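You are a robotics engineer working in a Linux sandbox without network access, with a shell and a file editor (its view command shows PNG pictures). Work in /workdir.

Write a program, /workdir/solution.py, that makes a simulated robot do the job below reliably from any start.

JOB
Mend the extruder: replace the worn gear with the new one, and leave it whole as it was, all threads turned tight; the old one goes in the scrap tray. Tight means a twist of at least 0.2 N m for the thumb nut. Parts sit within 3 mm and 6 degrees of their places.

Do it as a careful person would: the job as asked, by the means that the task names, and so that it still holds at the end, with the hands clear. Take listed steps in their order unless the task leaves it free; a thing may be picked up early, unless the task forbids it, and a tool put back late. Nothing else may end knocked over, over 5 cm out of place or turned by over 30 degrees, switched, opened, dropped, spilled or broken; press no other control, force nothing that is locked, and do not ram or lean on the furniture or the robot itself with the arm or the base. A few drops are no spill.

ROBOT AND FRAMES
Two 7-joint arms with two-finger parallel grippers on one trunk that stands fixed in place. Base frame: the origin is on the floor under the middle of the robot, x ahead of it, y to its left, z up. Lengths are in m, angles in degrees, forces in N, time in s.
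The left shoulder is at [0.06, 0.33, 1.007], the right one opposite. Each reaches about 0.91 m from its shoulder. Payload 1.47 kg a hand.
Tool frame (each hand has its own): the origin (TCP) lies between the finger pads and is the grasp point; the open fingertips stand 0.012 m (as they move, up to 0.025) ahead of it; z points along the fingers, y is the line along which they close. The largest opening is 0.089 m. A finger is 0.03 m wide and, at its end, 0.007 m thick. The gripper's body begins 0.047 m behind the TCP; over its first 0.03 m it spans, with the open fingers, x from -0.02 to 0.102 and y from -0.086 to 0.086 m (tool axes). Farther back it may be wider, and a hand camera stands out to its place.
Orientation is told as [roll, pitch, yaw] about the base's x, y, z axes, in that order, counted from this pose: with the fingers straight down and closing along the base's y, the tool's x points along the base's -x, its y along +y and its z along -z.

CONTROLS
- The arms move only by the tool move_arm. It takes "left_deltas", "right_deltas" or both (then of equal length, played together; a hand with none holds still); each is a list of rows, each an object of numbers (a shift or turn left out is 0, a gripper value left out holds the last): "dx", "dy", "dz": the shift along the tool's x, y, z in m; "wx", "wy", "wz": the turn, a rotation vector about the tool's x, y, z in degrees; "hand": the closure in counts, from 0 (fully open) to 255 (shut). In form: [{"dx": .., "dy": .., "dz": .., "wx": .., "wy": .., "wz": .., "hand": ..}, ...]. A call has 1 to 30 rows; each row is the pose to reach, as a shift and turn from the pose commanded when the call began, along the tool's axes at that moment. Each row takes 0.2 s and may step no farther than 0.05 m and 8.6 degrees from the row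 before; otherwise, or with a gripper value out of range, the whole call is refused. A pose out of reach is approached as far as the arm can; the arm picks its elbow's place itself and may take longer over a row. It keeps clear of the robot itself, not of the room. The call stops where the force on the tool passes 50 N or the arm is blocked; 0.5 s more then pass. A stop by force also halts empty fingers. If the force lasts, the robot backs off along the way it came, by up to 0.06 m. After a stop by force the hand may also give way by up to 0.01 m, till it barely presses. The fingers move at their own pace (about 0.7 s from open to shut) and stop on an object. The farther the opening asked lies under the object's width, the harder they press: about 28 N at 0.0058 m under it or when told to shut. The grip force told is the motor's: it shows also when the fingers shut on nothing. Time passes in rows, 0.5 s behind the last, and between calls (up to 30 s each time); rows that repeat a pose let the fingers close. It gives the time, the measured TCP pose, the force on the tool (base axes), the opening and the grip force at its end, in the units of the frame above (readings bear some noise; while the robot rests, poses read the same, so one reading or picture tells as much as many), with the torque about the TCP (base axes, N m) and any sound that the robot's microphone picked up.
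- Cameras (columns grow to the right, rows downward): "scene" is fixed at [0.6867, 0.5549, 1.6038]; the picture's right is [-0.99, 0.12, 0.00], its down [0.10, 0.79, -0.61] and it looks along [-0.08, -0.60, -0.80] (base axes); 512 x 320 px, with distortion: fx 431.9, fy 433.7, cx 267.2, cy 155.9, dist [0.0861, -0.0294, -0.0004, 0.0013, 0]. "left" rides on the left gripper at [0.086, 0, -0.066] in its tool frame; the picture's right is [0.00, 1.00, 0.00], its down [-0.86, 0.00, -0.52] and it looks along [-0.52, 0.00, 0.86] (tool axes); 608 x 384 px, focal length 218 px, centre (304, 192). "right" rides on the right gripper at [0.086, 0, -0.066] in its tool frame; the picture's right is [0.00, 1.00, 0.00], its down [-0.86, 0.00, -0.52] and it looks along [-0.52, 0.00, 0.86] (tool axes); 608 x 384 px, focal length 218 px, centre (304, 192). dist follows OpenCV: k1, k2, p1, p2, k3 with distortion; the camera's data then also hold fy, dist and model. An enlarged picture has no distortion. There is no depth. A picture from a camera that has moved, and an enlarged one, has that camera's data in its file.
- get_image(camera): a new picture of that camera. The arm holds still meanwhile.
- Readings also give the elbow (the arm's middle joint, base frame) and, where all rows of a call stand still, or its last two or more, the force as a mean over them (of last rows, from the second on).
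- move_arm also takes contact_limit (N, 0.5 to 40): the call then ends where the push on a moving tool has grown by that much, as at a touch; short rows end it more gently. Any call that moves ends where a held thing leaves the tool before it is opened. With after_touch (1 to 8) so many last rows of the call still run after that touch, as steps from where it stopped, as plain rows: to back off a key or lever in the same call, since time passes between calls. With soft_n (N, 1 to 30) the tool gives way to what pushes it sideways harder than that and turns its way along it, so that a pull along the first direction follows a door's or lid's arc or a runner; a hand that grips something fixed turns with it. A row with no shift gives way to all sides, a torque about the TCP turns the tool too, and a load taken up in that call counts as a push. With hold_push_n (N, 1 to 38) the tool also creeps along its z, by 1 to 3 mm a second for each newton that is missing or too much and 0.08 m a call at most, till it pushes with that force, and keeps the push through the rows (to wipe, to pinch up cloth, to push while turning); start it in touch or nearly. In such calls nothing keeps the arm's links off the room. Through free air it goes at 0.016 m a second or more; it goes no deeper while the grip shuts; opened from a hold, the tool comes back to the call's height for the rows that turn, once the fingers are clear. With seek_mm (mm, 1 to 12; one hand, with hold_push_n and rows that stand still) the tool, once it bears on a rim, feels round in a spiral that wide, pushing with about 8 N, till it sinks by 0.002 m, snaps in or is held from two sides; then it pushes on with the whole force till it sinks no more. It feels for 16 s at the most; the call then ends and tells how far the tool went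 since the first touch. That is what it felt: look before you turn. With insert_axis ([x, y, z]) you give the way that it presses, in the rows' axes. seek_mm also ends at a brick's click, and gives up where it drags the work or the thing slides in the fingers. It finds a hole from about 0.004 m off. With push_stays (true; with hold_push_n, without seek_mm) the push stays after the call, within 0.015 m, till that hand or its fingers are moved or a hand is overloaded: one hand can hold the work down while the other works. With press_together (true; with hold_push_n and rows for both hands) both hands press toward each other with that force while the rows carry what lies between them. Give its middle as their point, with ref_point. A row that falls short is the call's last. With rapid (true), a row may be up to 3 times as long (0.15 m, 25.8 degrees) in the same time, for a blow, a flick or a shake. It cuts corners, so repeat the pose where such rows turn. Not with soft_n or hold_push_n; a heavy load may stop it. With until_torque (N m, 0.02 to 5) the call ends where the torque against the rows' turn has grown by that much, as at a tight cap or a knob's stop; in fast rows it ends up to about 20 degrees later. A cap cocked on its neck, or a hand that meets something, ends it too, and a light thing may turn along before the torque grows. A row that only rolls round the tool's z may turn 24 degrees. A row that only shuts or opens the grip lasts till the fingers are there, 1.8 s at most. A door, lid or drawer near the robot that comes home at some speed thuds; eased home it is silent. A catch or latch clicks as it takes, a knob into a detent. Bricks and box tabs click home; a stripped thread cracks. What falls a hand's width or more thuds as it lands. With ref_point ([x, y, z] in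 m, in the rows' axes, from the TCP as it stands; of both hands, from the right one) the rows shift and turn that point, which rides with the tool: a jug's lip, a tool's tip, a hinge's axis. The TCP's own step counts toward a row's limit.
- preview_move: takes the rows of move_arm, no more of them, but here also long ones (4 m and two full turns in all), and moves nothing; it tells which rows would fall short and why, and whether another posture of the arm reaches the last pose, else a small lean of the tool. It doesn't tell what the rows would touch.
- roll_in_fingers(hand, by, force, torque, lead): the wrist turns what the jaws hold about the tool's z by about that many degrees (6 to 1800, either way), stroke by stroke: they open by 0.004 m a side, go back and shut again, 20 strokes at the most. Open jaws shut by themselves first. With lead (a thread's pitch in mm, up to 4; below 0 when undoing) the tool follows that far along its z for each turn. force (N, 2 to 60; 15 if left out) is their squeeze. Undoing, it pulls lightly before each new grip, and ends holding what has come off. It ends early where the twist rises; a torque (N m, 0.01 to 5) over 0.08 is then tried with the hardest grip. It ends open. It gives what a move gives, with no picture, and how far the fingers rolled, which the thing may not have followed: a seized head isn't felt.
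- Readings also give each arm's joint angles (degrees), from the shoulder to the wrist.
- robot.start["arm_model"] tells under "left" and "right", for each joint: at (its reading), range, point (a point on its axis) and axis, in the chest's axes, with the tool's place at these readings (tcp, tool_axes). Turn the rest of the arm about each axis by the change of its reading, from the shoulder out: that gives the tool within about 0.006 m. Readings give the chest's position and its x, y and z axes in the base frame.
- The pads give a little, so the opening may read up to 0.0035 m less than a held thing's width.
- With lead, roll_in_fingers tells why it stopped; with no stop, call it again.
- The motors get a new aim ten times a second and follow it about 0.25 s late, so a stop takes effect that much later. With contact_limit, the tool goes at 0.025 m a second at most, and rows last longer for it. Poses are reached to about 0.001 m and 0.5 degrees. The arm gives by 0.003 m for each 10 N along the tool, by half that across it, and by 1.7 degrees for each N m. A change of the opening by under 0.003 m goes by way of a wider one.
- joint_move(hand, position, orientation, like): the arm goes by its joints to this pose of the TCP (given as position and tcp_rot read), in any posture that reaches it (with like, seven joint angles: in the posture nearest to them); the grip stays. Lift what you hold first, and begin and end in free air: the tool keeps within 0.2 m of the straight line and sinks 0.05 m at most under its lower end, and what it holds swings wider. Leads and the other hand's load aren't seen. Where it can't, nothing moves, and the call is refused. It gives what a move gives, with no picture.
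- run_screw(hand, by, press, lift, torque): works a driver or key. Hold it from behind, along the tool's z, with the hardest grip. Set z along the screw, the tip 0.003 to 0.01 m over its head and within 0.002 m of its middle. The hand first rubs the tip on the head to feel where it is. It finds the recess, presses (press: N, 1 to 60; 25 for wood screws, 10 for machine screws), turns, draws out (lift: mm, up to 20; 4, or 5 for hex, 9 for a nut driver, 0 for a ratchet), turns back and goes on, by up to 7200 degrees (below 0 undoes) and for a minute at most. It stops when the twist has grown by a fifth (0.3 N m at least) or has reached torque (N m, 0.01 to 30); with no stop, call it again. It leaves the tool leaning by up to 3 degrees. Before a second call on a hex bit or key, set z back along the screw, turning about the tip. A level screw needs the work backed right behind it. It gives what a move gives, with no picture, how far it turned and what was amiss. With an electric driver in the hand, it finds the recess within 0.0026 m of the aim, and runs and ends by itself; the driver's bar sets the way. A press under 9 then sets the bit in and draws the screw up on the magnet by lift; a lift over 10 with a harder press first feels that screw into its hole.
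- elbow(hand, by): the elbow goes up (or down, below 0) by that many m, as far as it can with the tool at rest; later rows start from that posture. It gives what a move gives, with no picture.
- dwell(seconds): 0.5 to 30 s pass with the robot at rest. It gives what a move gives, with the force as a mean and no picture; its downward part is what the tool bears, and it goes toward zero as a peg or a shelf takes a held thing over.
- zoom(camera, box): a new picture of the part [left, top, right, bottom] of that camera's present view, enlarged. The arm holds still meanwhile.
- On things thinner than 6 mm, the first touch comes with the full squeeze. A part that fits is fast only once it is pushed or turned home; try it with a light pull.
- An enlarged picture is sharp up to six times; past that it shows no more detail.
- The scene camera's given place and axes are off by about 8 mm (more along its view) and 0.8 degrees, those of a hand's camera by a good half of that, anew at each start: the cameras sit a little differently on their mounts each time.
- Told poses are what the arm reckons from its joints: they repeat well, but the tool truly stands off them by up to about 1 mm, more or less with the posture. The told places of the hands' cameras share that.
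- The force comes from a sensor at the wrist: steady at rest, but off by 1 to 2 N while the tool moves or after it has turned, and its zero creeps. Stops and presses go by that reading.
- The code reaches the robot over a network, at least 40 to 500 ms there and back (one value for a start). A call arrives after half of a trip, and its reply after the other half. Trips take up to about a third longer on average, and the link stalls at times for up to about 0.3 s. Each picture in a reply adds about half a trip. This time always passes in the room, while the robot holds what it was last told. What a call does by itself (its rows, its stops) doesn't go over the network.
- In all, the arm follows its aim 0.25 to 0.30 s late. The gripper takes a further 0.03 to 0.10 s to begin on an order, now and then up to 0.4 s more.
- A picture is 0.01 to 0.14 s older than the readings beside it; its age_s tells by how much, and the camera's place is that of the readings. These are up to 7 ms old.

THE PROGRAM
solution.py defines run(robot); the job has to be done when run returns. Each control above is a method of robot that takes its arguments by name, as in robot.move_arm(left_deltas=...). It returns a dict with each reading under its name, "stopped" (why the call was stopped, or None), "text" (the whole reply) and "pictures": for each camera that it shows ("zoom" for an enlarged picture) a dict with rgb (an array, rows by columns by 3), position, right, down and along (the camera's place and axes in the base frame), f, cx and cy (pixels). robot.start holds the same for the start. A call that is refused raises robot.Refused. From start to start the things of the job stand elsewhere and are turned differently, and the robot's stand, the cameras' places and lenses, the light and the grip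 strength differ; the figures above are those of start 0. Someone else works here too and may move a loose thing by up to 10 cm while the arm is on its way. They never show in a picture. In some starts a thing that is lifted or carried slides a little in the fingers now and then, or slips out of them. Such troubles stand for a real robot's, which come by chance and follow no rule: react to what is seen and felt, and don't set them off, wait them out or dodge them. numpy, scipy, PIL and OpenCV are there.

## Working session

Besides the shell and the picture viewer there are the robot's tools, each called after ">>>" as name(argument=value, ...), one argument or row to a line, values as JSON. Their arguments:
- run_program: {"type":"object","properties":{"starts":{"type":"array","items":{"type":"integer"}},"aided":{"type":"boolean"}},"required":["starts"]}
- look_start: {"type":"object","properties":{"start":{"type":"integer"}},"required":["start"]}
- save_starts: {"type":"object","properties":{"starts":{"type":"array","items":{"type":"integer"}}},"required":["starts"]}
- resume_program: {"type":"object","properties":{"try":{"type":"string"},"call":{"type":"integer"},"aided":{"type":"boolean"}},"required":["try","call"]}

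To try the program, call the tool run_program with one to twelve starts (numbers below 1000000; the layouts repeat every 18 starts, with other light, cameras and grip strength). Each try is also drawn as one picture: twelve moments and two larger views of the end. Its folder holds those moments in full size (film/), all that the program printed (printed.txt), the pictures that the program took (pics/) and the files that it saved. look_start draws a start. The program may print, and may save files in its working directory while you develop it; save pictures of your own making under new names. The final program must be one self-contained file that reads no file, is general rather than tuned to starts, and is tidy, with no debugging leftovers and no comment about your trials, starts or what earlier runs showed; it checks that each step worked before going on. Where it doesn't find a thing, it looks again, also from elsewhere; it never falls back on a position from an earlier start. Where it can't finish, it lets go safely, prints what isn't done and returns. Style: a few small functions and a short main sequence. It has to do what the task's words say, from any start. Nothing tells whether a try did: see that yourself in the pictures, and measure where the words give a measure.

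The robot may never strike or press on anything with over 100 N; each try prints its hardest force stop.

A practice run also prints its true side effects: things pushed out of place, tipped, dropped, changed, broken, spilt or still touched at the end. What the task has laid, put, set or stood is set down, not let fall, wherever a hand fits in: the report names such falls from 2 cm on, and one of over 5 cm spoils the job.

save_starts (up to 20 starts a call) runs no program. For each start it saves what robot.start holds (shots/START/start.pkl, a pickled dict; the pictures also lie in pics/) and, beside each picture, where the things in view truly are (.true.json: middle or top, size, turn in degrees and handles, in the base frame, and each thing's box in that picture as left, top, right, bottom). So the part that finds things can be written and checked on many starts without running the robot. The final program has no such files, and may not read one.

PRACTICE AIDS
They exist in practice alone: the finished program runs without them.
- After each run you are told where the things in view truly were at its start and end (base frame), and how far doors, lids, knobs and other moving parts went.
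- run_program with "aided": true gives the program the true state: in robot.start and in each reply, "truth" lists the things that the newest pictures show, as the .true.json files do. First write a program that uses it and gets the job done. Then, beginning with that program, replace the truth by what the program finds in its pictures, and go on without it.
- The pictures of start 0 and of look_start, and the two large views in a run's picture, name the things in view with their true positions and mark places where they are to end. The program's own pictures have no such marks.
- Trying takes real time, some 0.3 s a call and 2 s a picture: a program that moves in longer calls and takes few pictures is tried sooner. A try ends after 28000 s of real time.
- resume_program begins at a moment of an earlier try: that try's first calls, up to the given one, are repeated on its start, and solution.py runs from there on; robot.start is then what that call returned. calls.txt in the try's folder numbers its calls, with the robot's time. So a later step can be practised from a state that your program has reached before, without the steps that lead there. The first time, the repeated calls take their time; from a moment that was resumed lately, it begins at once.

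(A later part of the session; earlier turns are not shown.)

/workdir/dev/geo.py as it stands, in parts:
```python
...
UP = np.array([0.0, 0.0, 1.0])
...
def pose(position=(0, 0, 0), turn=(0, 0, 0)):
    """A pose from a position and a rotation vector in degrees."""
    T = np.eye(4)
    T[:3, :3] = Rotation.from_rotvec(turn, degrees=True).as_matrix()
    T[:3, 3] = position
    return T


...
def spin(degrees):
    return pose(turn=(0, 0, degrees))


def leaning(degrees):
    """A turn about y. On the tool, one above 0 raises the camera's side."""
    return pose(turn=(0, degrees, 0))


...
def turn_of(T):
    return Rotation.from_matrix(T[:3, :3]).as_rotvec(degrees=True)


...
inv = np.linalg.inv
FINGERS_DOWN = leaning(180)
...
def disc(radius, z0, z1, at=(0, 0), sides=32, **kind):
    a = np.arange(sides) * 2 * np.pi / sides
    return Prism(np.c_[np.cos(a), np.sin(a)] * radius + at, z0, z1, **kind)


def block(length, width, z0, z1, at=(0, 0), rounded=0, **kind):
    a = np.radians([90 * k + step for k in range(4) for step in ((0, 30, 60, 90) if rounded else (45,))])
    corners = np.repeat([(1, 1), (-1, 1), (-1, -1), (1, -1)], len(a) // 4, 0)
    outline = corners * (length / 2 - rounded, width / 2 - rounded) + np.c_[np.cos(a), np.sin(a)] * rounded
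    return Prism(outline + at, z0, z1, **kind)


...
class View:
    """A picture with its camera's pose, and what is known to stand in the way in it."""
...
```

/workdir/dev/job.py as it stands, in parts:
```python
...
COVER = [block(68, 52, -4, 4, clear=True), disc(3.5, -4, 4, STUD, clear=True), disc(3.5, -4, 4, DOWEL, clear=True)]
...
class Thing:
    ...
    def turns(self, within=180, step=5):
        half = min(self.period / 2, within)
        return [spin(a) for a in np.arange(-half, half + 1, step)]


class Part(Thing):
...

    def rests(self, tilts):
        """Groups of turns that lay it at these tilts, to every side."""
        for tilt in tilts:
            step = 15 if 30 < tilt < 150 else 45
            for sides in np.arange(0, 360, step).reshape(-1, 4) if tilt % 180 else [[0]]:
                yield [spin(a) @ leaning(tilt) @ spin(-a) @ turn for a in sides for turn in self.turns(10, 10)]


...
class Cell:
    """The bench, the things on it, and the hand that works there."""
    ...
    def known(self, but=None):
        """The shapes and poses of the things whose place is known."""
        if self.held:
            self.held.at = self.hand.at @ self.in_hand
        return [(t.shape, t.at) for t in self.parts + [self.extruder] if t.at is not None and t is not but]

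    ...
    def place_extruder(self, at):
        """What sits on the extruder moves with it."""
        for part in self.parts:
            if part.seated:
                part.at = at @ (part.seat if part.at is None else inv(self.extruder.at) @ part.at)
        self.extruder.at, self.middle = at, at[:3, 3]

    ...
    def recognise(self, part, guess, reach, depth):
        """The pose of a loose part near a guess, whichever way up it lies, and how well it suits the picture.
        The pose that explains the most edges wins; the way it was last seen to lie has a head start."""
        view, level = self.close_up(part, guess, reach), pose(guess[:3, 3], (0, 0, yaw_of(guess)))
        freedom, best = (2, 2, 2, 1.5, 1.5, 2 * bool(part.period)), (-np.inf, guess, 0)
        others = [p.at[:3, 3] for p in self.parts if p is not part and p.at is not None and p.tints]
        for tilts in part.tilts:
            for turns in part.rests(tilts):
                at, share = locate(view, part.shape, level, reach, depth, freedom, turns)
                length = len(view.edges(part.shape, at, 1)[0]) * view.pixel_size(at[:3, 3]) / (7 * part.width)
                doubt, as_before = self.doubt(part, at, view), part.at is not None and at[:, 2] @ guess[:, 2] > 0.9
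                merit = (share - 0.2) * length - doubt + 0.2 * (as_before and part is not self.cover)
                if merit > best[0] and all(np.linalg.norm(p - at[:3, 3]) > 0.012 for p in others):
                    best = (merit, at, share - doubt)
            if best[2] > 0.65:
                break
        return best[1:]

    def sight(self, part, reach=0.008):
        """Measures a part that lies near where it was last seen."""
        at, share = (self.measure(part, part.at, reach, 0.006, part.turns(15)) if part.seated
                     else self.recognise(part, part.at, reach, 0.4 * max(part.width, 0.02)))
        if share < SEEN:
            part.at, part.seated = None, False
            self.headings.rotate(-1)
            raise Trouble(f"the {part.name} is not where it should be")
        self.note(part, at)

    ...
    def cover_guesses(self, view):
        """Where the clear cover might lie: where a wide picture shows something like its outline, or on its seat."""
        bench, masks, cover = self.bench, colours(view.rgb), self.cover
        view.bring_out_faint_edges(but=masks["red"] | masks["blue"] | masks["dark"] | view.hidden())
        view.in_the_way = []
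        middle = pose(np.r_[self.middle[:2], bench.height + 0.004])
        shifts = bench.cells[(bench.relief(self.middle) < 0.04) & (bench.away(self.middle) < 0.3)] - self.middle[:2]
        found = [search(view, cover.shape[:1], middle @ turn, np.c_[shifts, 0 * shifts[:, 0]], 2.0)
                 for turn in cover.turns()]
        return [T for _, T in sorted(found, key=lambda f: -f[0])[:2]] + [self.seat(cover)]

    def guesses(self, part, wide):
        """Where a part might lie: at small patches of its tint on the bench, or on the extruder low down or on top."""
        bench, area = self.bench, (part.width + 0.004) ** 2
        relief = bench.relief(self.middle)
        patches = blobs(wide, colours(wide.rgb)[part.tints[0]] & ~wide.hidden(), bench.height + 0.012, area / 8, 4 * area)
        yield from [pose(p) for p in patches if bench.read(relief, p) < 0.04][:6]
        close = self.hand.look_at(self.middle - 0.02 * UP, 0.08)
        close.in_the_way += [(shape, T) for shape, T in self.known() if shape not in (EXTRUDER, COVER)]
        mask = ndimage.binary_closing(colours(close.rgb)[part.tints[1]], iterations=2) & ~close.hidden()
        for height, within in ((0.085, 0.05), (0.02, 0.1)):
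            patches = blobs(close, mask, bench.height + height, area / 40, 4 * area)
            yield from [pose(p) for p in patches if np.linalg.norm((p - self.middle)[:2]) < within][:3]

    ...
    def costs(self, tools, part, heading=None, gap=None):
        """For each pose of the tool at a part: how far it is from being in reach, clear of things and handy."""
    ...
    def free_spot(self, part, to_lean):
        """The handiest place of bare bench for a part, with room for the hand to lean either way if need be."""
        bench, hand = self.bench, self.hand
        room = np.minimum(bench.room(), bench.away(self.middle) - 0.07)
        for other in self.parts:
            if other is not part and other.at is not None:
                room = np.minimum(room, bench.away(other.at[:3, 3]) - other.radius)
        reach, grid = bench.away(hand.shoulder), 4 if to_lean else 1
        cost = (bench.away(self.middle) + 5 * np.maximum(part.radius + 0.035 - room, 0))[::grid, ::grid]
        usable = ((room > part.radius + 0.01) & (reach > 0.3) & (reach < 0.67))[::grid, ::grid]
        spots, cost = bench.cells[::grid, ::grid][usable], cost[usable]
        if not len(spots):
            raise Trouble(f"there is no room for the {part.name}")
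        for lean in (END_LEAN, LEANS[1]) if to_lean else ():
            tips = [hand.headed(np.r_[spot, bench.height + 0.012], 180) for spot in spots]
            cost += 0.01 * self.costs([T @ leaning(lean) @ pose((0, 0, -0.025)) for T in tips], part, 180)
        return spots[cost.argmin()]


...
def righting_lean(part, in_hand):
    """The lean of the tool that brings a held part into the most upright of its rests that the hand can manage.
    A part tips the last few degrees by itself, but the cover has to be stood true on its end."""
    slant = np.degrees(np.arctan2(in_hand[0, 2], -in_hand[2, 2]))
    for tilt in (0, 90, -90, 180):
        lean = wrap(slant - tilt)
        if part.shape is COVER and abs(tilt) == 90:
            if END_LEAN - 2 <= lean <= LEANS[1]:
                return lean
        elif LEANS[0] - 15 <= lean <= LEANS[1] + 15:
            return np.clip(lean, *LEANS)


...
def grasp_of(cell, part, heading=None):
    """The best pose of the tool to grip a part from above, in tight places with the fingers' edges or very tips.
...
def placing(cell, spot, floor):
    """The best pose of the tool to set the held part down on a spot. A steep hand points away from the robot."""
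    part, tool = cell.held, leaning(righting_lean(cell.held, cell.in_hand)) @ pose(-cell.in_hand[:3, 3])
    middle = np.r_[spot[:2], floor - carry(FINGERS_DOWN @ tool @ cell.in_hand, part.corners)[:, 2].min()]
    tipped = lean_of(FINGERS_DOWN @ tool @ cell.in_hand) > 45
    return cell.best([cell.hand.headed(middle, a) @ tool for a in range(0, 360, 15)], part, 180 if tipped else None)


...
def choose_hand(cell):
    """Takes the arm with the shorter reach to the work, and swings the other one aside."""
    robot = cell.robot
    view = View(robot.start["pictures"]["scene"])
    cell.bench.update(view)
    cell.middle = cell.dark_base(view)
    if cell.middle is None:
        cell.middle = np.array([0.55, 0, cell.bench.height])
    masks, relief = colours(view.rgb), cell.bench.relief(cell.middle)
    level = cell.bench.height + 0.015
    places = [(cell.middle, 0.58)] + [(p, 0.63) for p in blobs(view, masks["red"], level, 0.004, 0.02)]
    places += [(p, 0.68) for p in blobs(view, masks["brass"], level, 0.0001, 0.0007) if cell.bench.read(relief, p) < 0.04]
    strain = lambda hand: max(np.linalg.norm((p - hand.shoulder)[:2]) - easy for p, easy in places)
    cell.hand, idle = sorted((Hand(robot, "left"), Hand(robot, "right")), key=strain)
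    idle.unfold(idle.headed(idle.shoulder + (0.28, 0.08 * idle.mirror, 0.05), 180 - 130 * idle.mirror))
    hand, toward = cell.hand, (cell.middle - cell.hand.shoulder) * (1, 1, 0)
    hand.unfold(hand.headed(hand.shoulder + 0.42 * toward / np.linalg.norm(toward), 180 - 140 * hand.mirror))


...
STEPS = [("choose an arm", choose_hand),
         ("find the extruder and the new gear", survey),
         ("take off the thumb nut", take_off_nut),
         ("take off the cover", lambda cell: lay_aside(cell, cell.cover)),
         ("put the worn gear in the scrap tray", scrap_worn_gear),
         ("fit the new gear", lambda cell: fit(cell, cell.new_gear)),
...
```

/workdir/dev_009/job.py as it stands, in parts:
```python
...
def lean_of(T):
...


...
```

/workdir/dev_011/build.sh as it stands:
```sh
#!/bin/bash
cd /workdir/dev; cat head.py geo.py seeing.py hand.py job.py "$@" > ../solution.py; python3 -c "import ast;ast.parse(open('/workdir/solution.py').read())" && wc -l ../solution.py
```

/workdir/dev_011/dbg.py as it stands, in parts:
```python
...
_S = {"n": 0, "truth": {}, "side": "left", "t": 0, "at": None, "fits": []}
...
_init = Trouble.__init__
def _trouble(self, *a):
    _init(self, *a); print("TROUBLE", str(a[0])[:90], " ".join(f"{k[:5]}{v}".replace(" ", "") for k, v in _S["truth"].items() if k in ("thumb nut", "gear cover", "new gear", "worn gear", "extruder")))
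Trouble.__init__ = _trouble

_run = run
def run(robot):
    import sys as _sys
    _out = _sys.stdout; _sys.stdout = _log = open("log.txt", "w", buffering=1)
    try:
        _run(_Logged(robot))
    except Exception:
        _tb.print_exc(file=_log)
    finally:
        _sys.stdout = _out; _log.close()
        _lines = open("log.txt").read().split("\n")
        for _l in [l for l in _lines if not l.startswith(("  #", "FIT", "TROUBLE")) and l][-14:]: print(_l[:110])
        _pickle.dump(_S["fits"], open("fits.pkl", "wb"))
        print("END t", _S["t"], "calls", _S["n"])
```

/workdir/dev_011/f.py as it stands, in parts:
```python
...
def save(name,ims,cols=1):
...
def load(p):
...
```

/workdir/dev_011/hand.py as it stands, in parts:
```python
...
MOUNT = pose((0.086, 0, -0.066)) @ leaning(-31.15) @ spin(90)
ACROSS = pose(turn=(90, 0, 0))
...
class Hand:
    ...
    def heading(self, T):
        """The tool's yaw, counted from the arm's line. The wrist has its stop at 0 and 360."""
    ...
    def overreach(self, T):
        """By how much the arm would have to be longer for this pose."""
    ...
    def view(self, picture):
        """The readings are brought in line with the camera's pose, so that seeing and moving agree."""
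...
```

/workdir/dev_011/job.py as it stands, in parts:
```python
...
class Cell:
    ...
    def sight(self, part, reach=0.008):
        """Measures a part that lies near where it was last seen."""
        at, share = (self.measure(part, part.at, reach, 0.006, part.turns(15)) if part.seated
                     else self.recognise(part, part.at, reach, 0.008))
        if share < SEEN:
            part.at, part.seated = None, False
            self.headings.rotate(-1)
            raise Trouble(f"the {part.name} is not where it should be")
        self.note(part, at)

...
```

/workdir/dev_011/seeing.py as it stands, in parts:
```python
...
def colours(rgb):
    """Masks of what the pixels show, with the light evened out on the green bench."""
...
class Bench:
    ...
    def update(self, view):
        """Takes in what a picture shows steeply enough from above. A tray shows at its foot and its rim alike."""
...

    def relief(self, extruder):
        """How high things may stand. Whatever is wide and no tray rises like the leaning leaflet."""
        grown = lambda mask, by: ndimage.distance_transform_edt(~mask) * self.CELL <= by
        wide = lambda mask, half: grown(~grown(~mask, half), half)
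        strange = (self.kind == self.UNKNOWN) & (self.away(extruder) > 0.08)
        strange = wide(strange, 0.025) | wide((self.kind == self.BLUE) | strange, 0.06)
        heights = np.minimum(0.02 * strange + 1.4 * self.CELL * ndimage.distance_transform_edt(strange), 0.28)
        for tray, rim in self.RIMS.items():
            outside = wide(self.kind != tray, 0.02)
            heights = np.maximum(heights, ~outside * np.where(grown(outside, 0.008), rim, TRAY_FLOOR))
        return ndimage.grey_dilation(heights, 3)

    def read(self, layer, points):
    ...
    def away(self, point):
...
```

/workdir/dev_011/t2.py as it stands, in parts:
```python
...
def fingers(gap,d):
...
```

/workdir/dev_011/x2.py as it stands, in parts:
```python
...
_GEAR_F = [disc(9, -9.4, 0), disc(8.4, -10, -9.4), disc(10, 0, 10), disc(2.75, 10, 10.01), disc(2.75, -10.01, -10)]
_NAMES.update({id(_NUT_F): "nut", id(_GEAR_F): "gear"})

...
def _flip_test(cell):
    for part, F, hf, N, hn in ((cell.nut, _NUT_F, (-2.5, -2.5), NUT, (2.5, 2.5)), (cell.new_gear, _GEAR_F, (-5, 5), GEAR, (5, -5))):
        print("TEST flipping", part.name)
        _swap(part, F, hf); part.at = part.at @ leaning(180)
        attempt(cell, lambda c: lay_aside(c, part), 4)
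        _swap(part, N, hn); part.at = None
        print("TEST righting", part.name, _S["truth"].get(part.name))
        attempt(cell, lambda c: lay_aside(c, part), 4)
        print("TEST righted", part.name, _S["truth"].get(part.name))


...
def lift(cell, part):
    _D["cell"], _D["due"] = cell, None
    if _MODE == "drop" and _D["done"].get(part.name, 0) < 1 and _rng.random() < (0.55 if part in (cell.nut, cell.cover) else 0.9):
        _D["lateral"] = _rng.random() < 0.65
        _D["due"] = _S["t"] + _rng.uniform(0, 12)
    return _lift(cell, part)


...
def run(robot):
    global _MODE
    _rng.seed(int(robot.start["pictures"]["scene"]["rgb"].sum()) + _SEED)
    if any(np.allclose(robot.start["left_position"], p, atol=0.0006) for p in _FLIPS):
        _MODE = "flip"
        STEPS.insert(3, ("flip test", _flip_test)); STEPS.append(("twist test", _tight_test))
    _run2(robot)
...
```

```bash
cd /workdir/dev; cat > ed.py <<'E'
def sub(fn,*pairs):
    s=open('/workdir/dev/'+fn).read()
    for a,b in pairs:
        assert s.count(a)==1,(fn,a,s.count(a)); s=s.replace(a,b)
    open('/workdir/dev/'+fn,'w').write(s)
E
python3 - <<'E'
from ed import sub
sub('job.py',("reach, 0.4 * max(part.width, 0.02)))","reach, 0.008))"),
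('''    def rests(self, tilts):
        """Groups of turns that lay it at these tilts, to every side."""''','''    def rests(self, tilts, last):
        """Groups of turns that lay it at these tilts, to every side. The last known turn joins those near it."""'''),
("""                yield [spin(a) @ leaning(tilt) @ spin(-a) @ turn for a in sides for turn in self.turns(10, 10)]
""","""                turns = [spin(a) @ leaning(tilt) @ spin(-a) @ turn for a in sides for turn in self.turns(10, 10)]
                yield turns + [last] * any(turn[:, 2] @ last[:, 2] > 0.97 for turn in turns)
"""),
("part.rests(tilts):","part.rests(tilts, inv(level) @ guess):"))
E
cat > t15.py <<'E'
from f import *
class R:
    Refused=RuntimeError
    def __init__(s,st): s.start=st
    def joint_move(s,hand,position,orientation,like):
        r=dict(s.start); r[hand+'_position']=position; r[hand+'_tcp_rot']=orientation; return r
def mk(k):
    st=pickle.load(open(f'/workdir/shots/{k}/start.pkl','rb'))
    cell=Cell(R(st)); choose_hand(cell); T={}
    for p in glob.glob(f'/workdir/shots/{k}/pics/*.true.json'):
        tr=json.load(open(p)); tr=tr if isinstance(tr,list) else tr.get('things',tr)
        T.update({t['name']:t for t in tr})
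    ex=T['gear cover']; c=np.array(ex['centre']); cell.place_extruder(pose((c[0],c[1],0.8),(0,0,ex['yaw'])))
    return cell
if __name__=='__main__':
  for k in (0,5,12):
    cell=mk(k); h=cell.hand
    for p,tilt,z in ((cell.cover,180,.004),(cell.nut,180,.007),(cell.new_gear,180,.01)):
      p.at=pose(np.r_[cell.free_spot(p,False),.74+z],(0,0,20))@leaning(tilt)
      for i in range(4):
        G=grasp_of(cell,p,None); cell.held=p; cell.in_hand=inv(G)@p.at; h.at=h.aim=G
        spot=cell.free_spot(p,lean_of(cell.in_hand@FINGERS_DOWN)>35); P=placing(cell,spot,.74); at=P@cell.in_hand
        sl=lambda T:np.degrees(np.arctan2(T[2,0],-T[2,2]))
        print(k,p.name,f'grasp lean {sl(G):.0f} h{h.heading(G):.0f} c{cell.costs([G],p)[0]:.0f} in_hand {cell.in_hand[:3,3]*1000} -> spot {spot*1000} r{np.linalg.norm(spot-h.shoulder[:2]):.2f} lean {sl(P):.0f} h{h.heading(P):.0f} c{cell.costs([P],p)[0]:.0f} over {h.overreach(P)*1000:.0f} tilt {lean_of(at):.0f} z{at[2,3]*1000:.0f}')
        cell.held=None; h.at=h.aim=P
        t=lean_of(at)
        if t<20: break
        if p is cell.cover and 60<t<120:
            p.at=at; G=grasp_of(cell,p,h.heading(P)); print('   regrip',sl(G),h.heading(G),(G-P)[:3,3]*1000); h.aim=G
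            continue
        if 60<t<120: at=at@leaning(0); at=pose(at[:3,3],np.cross(UP,at[:3,2])/np.linalg.norm(np.cross(UP,at[:3,2]))*(90-t))@pose(turn=turn_of(at))
        p.at=at
      p.at=None
E
python3 t15.py
```

```text
0 cover grasp lean -0 h50 c0 in_hand [ 0.   0.  19.5] -> spot [516.  24.] r0.55 lean -0 h180 c1 over 0 tilt 180 z744
0 cover grasp lean -0 h180 c0 in_hand [ 0.   0.  19.5] -> spot [516.  24.] r0.55 lean -0 h180 c0 over 0 tilt 180 z744
0 cover grasp lean -0 h180 c0 in_hand [ 0.   0.  19.5] -> spot [516.  24.] r0.55 lean -0 h180 c0 over 0 tilt 180 z744
0 cover grasp lean -0 h180 c0 in_hand [-0.   0.  19.5] -> spot [516.  24.] r0.55 lean -0 h180 c0 over 0 tilt 180 z744
0 thumb nut grasp lean -30 h252 c9 in_hand [ 2.8 -0.  23.5] -> spot [516.  24.] r0.55 lean 50 h180 c611 over 0 tilt 100 z754
0 thumb nut grasp lean -30 h180 c26 in_hand [-6.3  0.  21.9] -> spot [516.  24.] r0.55 lean 50 h119 c135 over 0 tilt 10 z748
0 new gear grasp lean -30 h107 c9 in_hand [ 0.5  0.  26.4] -> spot [516.  24.] r0.55 lean 50 h180 c612 over 0 tilt 100 z750
0 new gear grasp lean -30 h180 c27 in_hand [-3.9  0.  24.1] -> spot [516.  24.] r0.55 lean 50 h119 c138 over 0 tilt 10 z752
5 cover grasp lean -0 h162 c0 in_hand [-0.   0.  19.5] -> spot [468.   8.] r0.53 lean -0 h180 c0 over 0 tilt 180 z744
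5 cover grasp lean -0 h180 c0 in_hand [ 0.  -0.  19.5] -> spot [468.   8.] r0.53 lean -0 h180 c0 over 0 tilt 180 z744
5 cover grasp lean -0 h180 c0 in_hand [-0.   0.  19.5] -> spot [468.   8.] r0.53 lean -0 h180 c0 over 0 tilt 180 z744
5 cover grasp lean -0 h180 c0 in_hand [ 0.   0.  19.5] -> spot [468.   8.] r0.53 lean -0 h180 c0 over 0 tilt 180 z744
5 thumb nut grasp lean -30 h224 c9 in_hand [ 2.8  0.  23.5] -> spot [452.  24.] r0.53 lean 50 h227 c190 over 0 tilt 100 z754
5 thumb nut grasp lean -0 h45 c0 in_hand [ 2.5  0.  18.6] -> spot [452.  24.] r0.53 lean -0 h180 c1 over 0 tilt 90 z753
5 thumb nut grasp lean -0 h180 c0 in_hand [ 2.5  0.  18.6] -> spot [452.  24.] r0.53 lean -0 h180 c0 over 0 tilt 90 z753
5 thumb nut grasp lean -0 h180 c0 in_hand [ 2.5  0.  18.6] -> spot [452.  24.] r0.53 lean -0 h180 c0 over 0 tilt 90 z753
5 new gear grasp lean -30 h204 c9 in_hand [ 0.5  0.  26.4] -> spot [452.  24.] r0.53 lean 50 h227 c191 over 0 tilt 100 z750
5 new gear grasp lean -0 h45 c0 in_hand [ 5.  -0.  21.2] -> spot [452.  24.] r0.53 lean -0 h180 c1 over 0 tilt 90 z750
5 new gear grasp lean -0 h180 c0 in_hand [ 5.   0.  21.2] -> spot [452.  24.] r0.53 lean -0 h180 c0 over 0 tilt 90 z750
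5 new gear grasp lean -0 h180 c0 in_hand [ 5.   0.  21.2] -> spot [452.  24.] r0.53 lean -0 h180 c0 over 0 tilt 90 z750
12 cover grasp lean -0 h328 c6 in_hand [-0.   0.  19.5] -> spot [356.  88.] r0.51 lean -0 h180 c1 over 0 tilt 180 z744
12 cover grasp lean -0 h180 c0 in_hand [-0.   0.  19.5] -> spot [356.  88.] r0.51 lean -0 h180 c0 over 0 tilt 180 z744
12 cover grasp lean -0 h180 c0 in_hand [-0.  -0.  19.5] -> spot [356.  88.] r0.51 lean -0 h180 c0 over 0 tilt 180 z744
12 cover grasp lean -0 h180 c0 in_hand [-0.  -0.  19.5] -> spot [356.  88.] r0.51 lean -0 h180 c0 over 0 tilt 180 z744
12 thumb nut grasp lean -30 h240 c9 in_hand [ 2.8 -0.  23.5] -> spot [356.  88.] r0.51 lean 50 h180 c555 over 0 tilt 100 z754
12 thumb nut grasp lean -30 h180 c19 in_hand [-6.3  0.  21.9] -> spot [356.  88.] r0.51 lean 50 h271 c268 over 0 tilt 10 z748
12 new gear grasp lean -30 h262 c9 in_hand [ 0.5  0.  26.4] -> spot [356.  88.] r0.51 lean 50 h180 c556 over 0 tilt 100 z750
12 new gear grasp lean -30 h180 c20 in_hand [-3.9  0.  24.1] -> spot [356.  88.] r0.51 lean 50 h272 c273 over 0 tilt 10 z752
```

```bash
cd /workdir/dev; ls ../runs/011_start30/pics | head -8; ls ../runs/011_start30/pics | grep -c -v zoom; cat > t16.py <<'E'
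from t15 import *
def full(k,run,upto=60):
    cell=mk(k)
    for p in sorted(glob.glob(f'/workdir/runs/{run}/pics/*_{cell.hand.side}.png'))[1:upto]:
        v=View(load(p)); v.in_the_way=[(fingers(.08),v.camera@inv(MOUNT)@ACROSS)]+cell.known()
        if v.eye[2]>1.0 and v.eye[2]<1.1: cell.bench.update(v); print(p[-14:],end=' ')
    return cell
if __name__=='__main__':
  ims=[]
  for k,run in ((0,'011_start18'),(5,'011_start23'),(12,'011_start30')):
    cell=full(k,run); b=cell.bench
    im=np.array([(60,60,60),(110,150,110),(60,80,220),(220,60,60)],np.uint8)[b.kind]
    r=b.relief(cell.middle); ims.append(np.vstack([im[::-1,::-1],cv2.applyColorMap(np.clip(r*1500,0,255).astype(np.uint8),cv2.COLORMAP_JET)[::-1,::-1,::-1]]))
  save('/tmp/a.png',ims,3)
E
python3 t16.py
```

```text
000_left.json
000_left.png
000_right.json
000_right.png
000_scene.json
000_scene.png
005_zoom.json
005_zoom.png
26
s/007_left.png s/009_left.png s/012_left.png s/134_left.png s/222_left.png /007_right.png /009_right.png /012_right.png /141_right.png /234_right.png /268_right.png /007_right.png /009_right.png /012_right.png /134_right.png /170_right.png /249_right.png /252_right.png 
```

View /tmp/a.png

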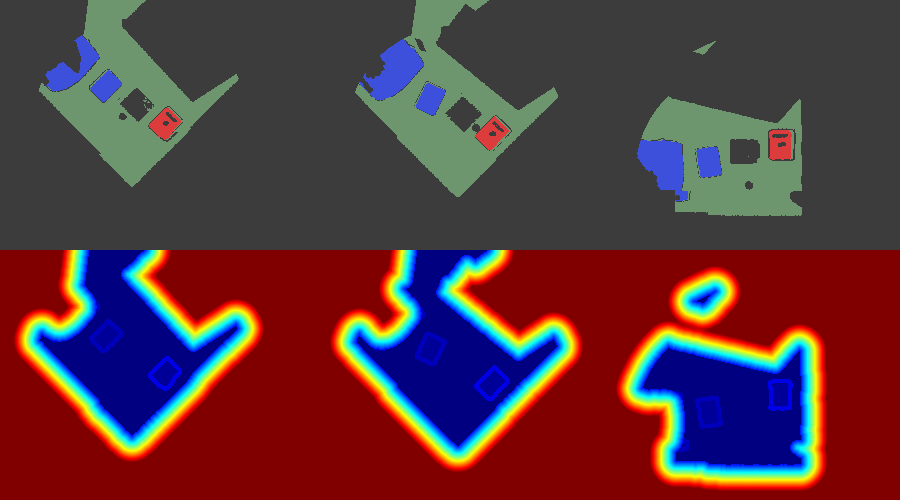

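```bash
cd /workdir/dev; python3 - <<'E'
from ed import sub
sub('seeing.py',('''Whatever is wide and no tray rises like the leaning leaflet."""''','''Whatever is wide and no tray may, at the back, rise like the leaning leaflet."""'''),
("""        heights = np.minimum(0.02 * strange + 1.4 * self.CELL * ndimage.distance_transform_edt(strange), 0.28)
""","""        highest = np.where(self.cells[..., 0] > extruder[0] - 0.06, 0.28, 0.045)
        heights = np.minimum(0.02 * strange + 1.4 * self.CELL * ndimage.distance_transform_edt(strange), highest)
"""))
s=open('t15.py').read()
a,b=s.split("if __name__=='__main__':")
open('t15.py','w').write(a)
open('t17.py','w').write("from t16 import *\nif 1:"+b.replace("for k in (0,5,12):","for k,run in ((0,'011_start18'),(5,'011_start23'),(12,'011_start30')):").replace("cell=mk(k);","cell=full(k,run); print();"))
E
python3 t17.py | grep -v png
```

```text
0 cover grasp lean -0 h50 c0 in_hand [ 0.   0.  19.5] -> spot [516. 104.] r0.51 lean -0 h180 c1 over 0 tilt 180 z744
0 cover grasp lean -0 h180 c0 in_hand [ 0.   0.  19.5] -> spot [516. 104.] r0.51 lean -0 h180 c0 over 0 tilt 180 z744
0 cover grasp lean -0 h180 c0 in_hand [-0.  -0.  19.5] -> spot [516. 104.] r0.51 lean -0 h180 c0 over 0 tilt 180 z744
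0 cover grasp lean -0 h180 c0 in_hand [-0.   0.  19.5] -> spot [516. 104.] r0.51 lean -0 h180 c0 over 0 tilt 180 z744
0 thumb nut grasp lean 50 h224 c15 in_hand [-7.9 -0.  21.6] -> spot [516. 104.] r0.51 lean -30 h180 c23 over 0 tilt 100 z754
0 thumb nut grasp lean -0 h180 c0 in_hand [ 2.5  0.  18.6] -> spot [516. 104.] r0.51 lean -0 h180 c0 over 0 tilt 90 z753
0 thumb nut grasp lean -0 h180 c0 in_hand [ 2.5  0.  18.6] -> spot [516. 104.] r0.51 lean -0 h180 c0 over 0 tilt 90 z753
0 thumb nut grasp lean -0 h180 c0 in_hand [ 2.5  0.  18.6] -> spot [516. 104.] r0.51 lean -0 h180 c0 over 0 tilt 90 z753
0 new gear grasp lean -30 h136 c9 in_hand [ 0.5  0.  26.4] -> spot [516. 104.] r0.51 lean 50 h180 c81 over 0 tilt 100 z750
0 new gear grasp lean -30 h180 c23 in_hand [-3.9  0.  24.1] -> spot [516. 104.] r0.51 lean 50 h226 c22 over 0 tilt 10 z752
5 cover grasp lean 50 h161 c15 in_hand [ 4.7  0.  38.8] -> spot [468. -24.] r0.51 lean -40 h180 c12 over 0 tilt 90 z774
   regrip 49.999999999999986 179.99999999999997 [-29.  -21.8  -5.8]
5 cover grasp lean 50 h180 c15 in_hand [-11.1   0.   28.8] -> spot [468. -24.] r0.51 lean -30 h180 c9 over 0 tilt 10 z750
5 thumb nut grasp lean 50 h165 c15 in_hand [-7.9  0.  21.6] -> spot [468. -24.] r0.51 lean -30 h180 c9 over 0 tilt 100 z754
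5 thumb nut grasp lean -0 h180 c0 in_hand [ 2.5  0.  18.6] -> spot [468. -24.] r0.51 lean -0 h180 c0 over 0 tilt 90 z753
5 thumb nut grasp lean -0 h180 c0 in_hand [ 2.5 -0.  18.6] -> spot [468. -24.] r0.51 lean -0 h180 c0 over 0 tilt 90 z753
5 thumb nut grasp lean -0 h180 c0 in_hand [ 2.5  0.  18.6] -> spot [468. -24.] r0.51 lean -0 h180 c0 over 0 tilt 90 z753
5 new gear grasp lean -30 h218 c9 in_hand [ 0.5  0.  26.4] -> spot [468. -24.] r0.51 lean 50 h180 c80 over 0 tilt 100 z750
5 new gear grasp lean -30 h180 c9 in_hand [-3.9 -0.  24.1] -> spot [468. -24.] r0.51 lean 50 h149 c35 over 0 tilt 10 z752
12 cover grasp lean 50 h161 c42 in_hand [ 4.7  0.  38.8] -> spot [372. -88.] r0.39 lean -40 h180 c18 over 0 tilt 90 z774
   regrip 49.99999999999999 180.0 [-28.7 -22.2  -5.8]
12 cover grasp lean 50 h180 c15 in_hand [-11.1   0.   28.8] -> spot [372. -88.] r0.39 lean -30 h223 c9 over 0 tilt 10 z750
12 thumb nut grasp lean 50 h224 c15 in_hand [-7.9  0.  21.6] -> spot [356. -72.] r0.39 lean -30 h180 c25 over 0 tilt 100 z754
12 thumb nut grasp lean 50 h180 c28 in_hand [ 1.2 -0.  23.2] -> spot [356. -72.] r0.39 lean -30 h209 c9 over 0 tilt 10 z748
12 new gear grasp lean -30 h43 c9 in_hand [ 0.5  0.  26.4] -> spot [356. -72.] r0.39 lean 50 h180 c34 over 0 tilt 100 z750
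12 new gear grasp lean -30 h180 c23 in_hand [-3.9  0.  24.1] -> spot [356. -72.] r0.39 lean 50 h180 c20 over 0 tilt 10 z752
```

```bash
cd /workdir/dev; python3 - <<'E'
from ed import sub
sub('seeing.py',('''    def relief(self, extruder):
        """How high things may stand. Whatever is wide and no tray may, at the back, rise like the leaning leaflet."""''','''    def top(self):
        """The cells within the bench's outline."""
        corners = np.argwhere(self.kind == self.FREE)[:, ::-1].astype(np.int32)
        mask = np.zeros(self.SIZE, np.uint8)
        return (cv2.fillConvexPoly(mask, cv2.convexHull(corners), 1) if len(corners) else mask) > 0

    def low(self, extruder):
        """The cells where a loose part may lie."""
        return self.top() & (self.relief(extruder) < 0.04)

    def relief(self, extruder):
        """How high things may stand. Whatever is wide and no tray rises, at the back, like the leaning leaflet."""'''),
("""        strange = (self.kind == self.UNKNOWN) & (self.away(extruder) > 0.08)
""","""        back = self.cells[..., 0] > extruder[0] - 0.06
        strange = (self.kind == self.UNKNOWN) & (self.away(extruder) > 0.08) & (back | self.top())
"""),
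("""        highest = np.where(self.cells[..., 0] > extruder[0] - 0.06, 0.28, 0.045)
        heights = np.minimum(0.02 * strange + 1.4 * self.CELL * ndimage.distance_transform_edt(strange), highest)
""","""        heights = 0.02 * strange + 1.4 * self.CELL * ndimage.distance_transform_edt(strange)
        heights = np.minimum(heights, np.where(back, 0.28, 0.045))
"""))
sub('job.py',("bench.cells[(bench.relief(self.middle) < 0.04) & (","bench.cells[bench.low(self.middle) & ("),
("""        relief = bench.relief(self.middle)
        patches""","""        low = bench.low(self.middle)
        patches"""),
("if bench.read(relief, p) < 0.04][:6]","if bench.read(low, p)][:6]"),
("masks, relief = colours(view.rgb), cell.bench.relief(cell.middle)","masks, low = colours(view.rgb), cell.bench.low(cell.middle)"),
("if cell.bench.read(relief, p) < 0.04]","if cell.bench.read(low, p)]"))
E
python3 t17.py | grep -v png; python3 t11.py | cut -c1-12 | tr '\n' ' '
```

```text
0 cover grasp lean -0 h50 c0 in_hand [ 0.   0.  19.5] -> spot [484. 104.] r0.48 lean -0 h180 c1 over 0 tilt 180 z744
0 cover grasp lean 50 h180 c15 in_hand [ 4.7  0.  38.8] -> spot [484. 104.] r0.48 lean -40 h180 c12 over 0 tilt 90 z774
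   regrip 49.99999999999999 180.0 [-32.   17.1  -5.8]
0 cover grasp lean 50 h180 c15 in_hand [-11.1   0.   28.8] -> spot [484. 104.] r0.48 lean -30 h166 c9 over 0 tilt 10 z750
0 thumb nut grasp lean 50 h163 c15 in_hand [-7.9 -0.  21.6] -> spot [548. 184.] r0.51 lean -30 h180 c24 over 0 tilt 100 z754
0 thumb nut grasp lean 50 h180 c15 in_hand [ 1.2  0.  23.2] -> spot [548. 184.] r0.51 lean -30 h195 c9 over 0 tilt 10 z748
0 new gear grasp lean -30 h244 c9 in_hand [ 0.5  0.  26.4] -> spot [548. 184.] r0.51 lean 50 h180 c17 over 0 tilt 100 z750
0 new gear grasp lean -30 h180 c16 in_hand [-3.9 -0.  24.1] -> spot [548. 184.] r0.51 lean 50 h180 c15 over 0 tilt 10 z752
5 cover grasp lean 50 h161 c15 in_hand [ 4.7  0.  38.8] -> spot [468. -56.] r0.49 lean -40 h180 c12 over 0 tilt 90 z774
   regrip 50.0 179.99999999999994 [-30.1 -20.2  -5.8]
5 cover grasp lean 50 h180 c15 in_hand [-11.1   0.   28.8] -> spot [468. -56.] r0.49 lean -30 h180 c9 over 0 tilt 10 z750
5 thumb nut grasp lean 50 h165 c15 in_hand [-7.9  0.  21.6] -> spot [468. -56.] r0.49 lean -30 h180 c9 over 0 tilt 100 z754
5 thumb nut grasp lean 50 h180 c15 in_hand [ 1.2  0.  23.2] -> spot [468. -56.] r0.49 lean -30 h180 c9 over 0 tilt 10 z748
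5 new gear grasp lean -30 h218 c9 in_hand [ 0.5  0.  26.4] -> spot [468. -56.] r0.49 lean 50 h180 c17 over 0 tilt 100 z750
5 new gear grasp lean -30 h180 c9 in_hand [-3.9  0.  24.1] -> spot [468. -56.] r0.49 lean 50 h180 c15 over 0 tilt 10 z752
12 cover grasp lean 50 h161 c15 in_hand [ 4.7  0.  38.8] -> spot [308. -72.] r0.36 lean -40 h180 c12 over 0 tilt 90 z774
   regrip 49.99999999999999 180.0 [-25.1 -26.2  -5.8]
12 cover grasp lean 50 h180 c15 in_hand [-11.1   0.   28.8] -> spot [308. -72.] r0.36 lean -30 h180 c9 over 0 tilt 10 z750
12 thumb nut grasp lean 50 h193 c15 in_hand [-7.9  0.  21.6] -> spot [308. -56.] r0.37 lean -30 h180 c9 over 0 tilt 100 z754
12 thumb nut grasp lean 50 h180 c15 in_hand [ 1.2  0.  23.2] -> spot [308. -56.] r0.37 lean -30 h180 c9 over 0 tilt 10 z748
12 new gear grasp lean -30 h43 c9 in_hand [ 0.5  0.  26.4] -> spot [308. -40.] r0.38 lean 50 h180 c18 over 0 tilt 100 z750
12 new gear grasp lean -30 h180 c9 in_hand [-3.9  0.  24.1] -> spot [308. -40.] r0.38 lean 50 h180 c15 over 0 tilt 10 z752
0 left [ 1.6 1 left [ 1.6 2 left [  3. 3 left [ -6. 4 left [-9.7 5 right [-2. 6 right [-6. 7 left [ 5.2 8 right [-6. 9 right [-0. 10 left [ 20 11 left [15. 12 right [ 3 13 left [3.9 14 right [-1 15 left [ 1. 16 left [ 2. 17 left [-9. 
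```

```bash
cd /workdir/dev; python3 - <<'E'
from ed import sub
sub('job.py',("if part.shape is COVER and abs(tilt) == 90:","if part.period == 180 and abs(tilt) == 90:"),
("(reach > 0.3) & (reach < 0.67)","(reach > (0.46 if to_lean else 0.3)) & (reach < 0.67)"))
sub('x2.py',("_NAMES.update({id(_NUT_F)","_COVER_F = [block(68, 52, -4, 4, clear=True), disc(3.5, -4, 4, (24, 17), clear=True), disc(3.5, -4, 4, (-24, -17), clear=True)]\n_NAMES.update({id(_COVER_F): 'cover', id(_NUT_F)"),
("in ((cell.nut, _NUT_F","in ((cell.cover, _COVER_F, (0, 0), COVER, (0, 0)), (cell.nut, _NUT_F"),
('STEPS.insert(3, ("flip test", _flip_test)); STEPS.append(("twist test", _tight_test))','STEPS.insert(4, ("flip test", _flip_test))'),
('print("TEST righting", part.name, _S["truth"].get(part.name))','print("TEST righting", part.name, _S["truth"].get({"cover": "gear cover"}.get(part.name, part.name)))'),
('print("TEST righted", part.name, _S["truth"].get(part.name))','print("TEST righted", part.name, _S["truth"].get({"cover": "gear cover"}.get(part.name, part.name)))'),
("(0.55 if part in (cell.nut, cell.cover) else 0.9)","(0.6 if part in (cell.nut, cell.cover) else 0.9)"))
sub('dbg.py',('''    _init(self, *a); print("TROUBLE"''','''    if _S.get("cell"): _S.setdefault("maps", {})[_S["n"]] = (_S["cell"].bench.kind.astype(np.uint8), _S["cell"].bench.height, [(p.at, p.seated) for p in _S["cell"].parts], _S["cell"].extruder.at, list(_S["cell"].bumps), _S["cell"].hand and (_S["cell"].hand.side, _S["cell"].hand.aim, _S["cell"].hand.shoulder))
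    _init(self, *a); print("TROUBLE"'''),
("_run = run\n","""_cinit = Cell.__init__
def _cell(self, robot):
    _cinit(self, robot); _S["cell"] = self
Cell.__init__ = _cell

_run = run
"""),
('''        print("END t"''','''        _pickle.dump(_S.get("maps", {}), open("maps.pkl", "wb"))
        print("END t"'''),
("[-14:]: print(_l[:110])","[-3:]: print(_l[:110])"))
E
./build.sh dbg.py x2.py
```

```text
1484 ../solution.py
```

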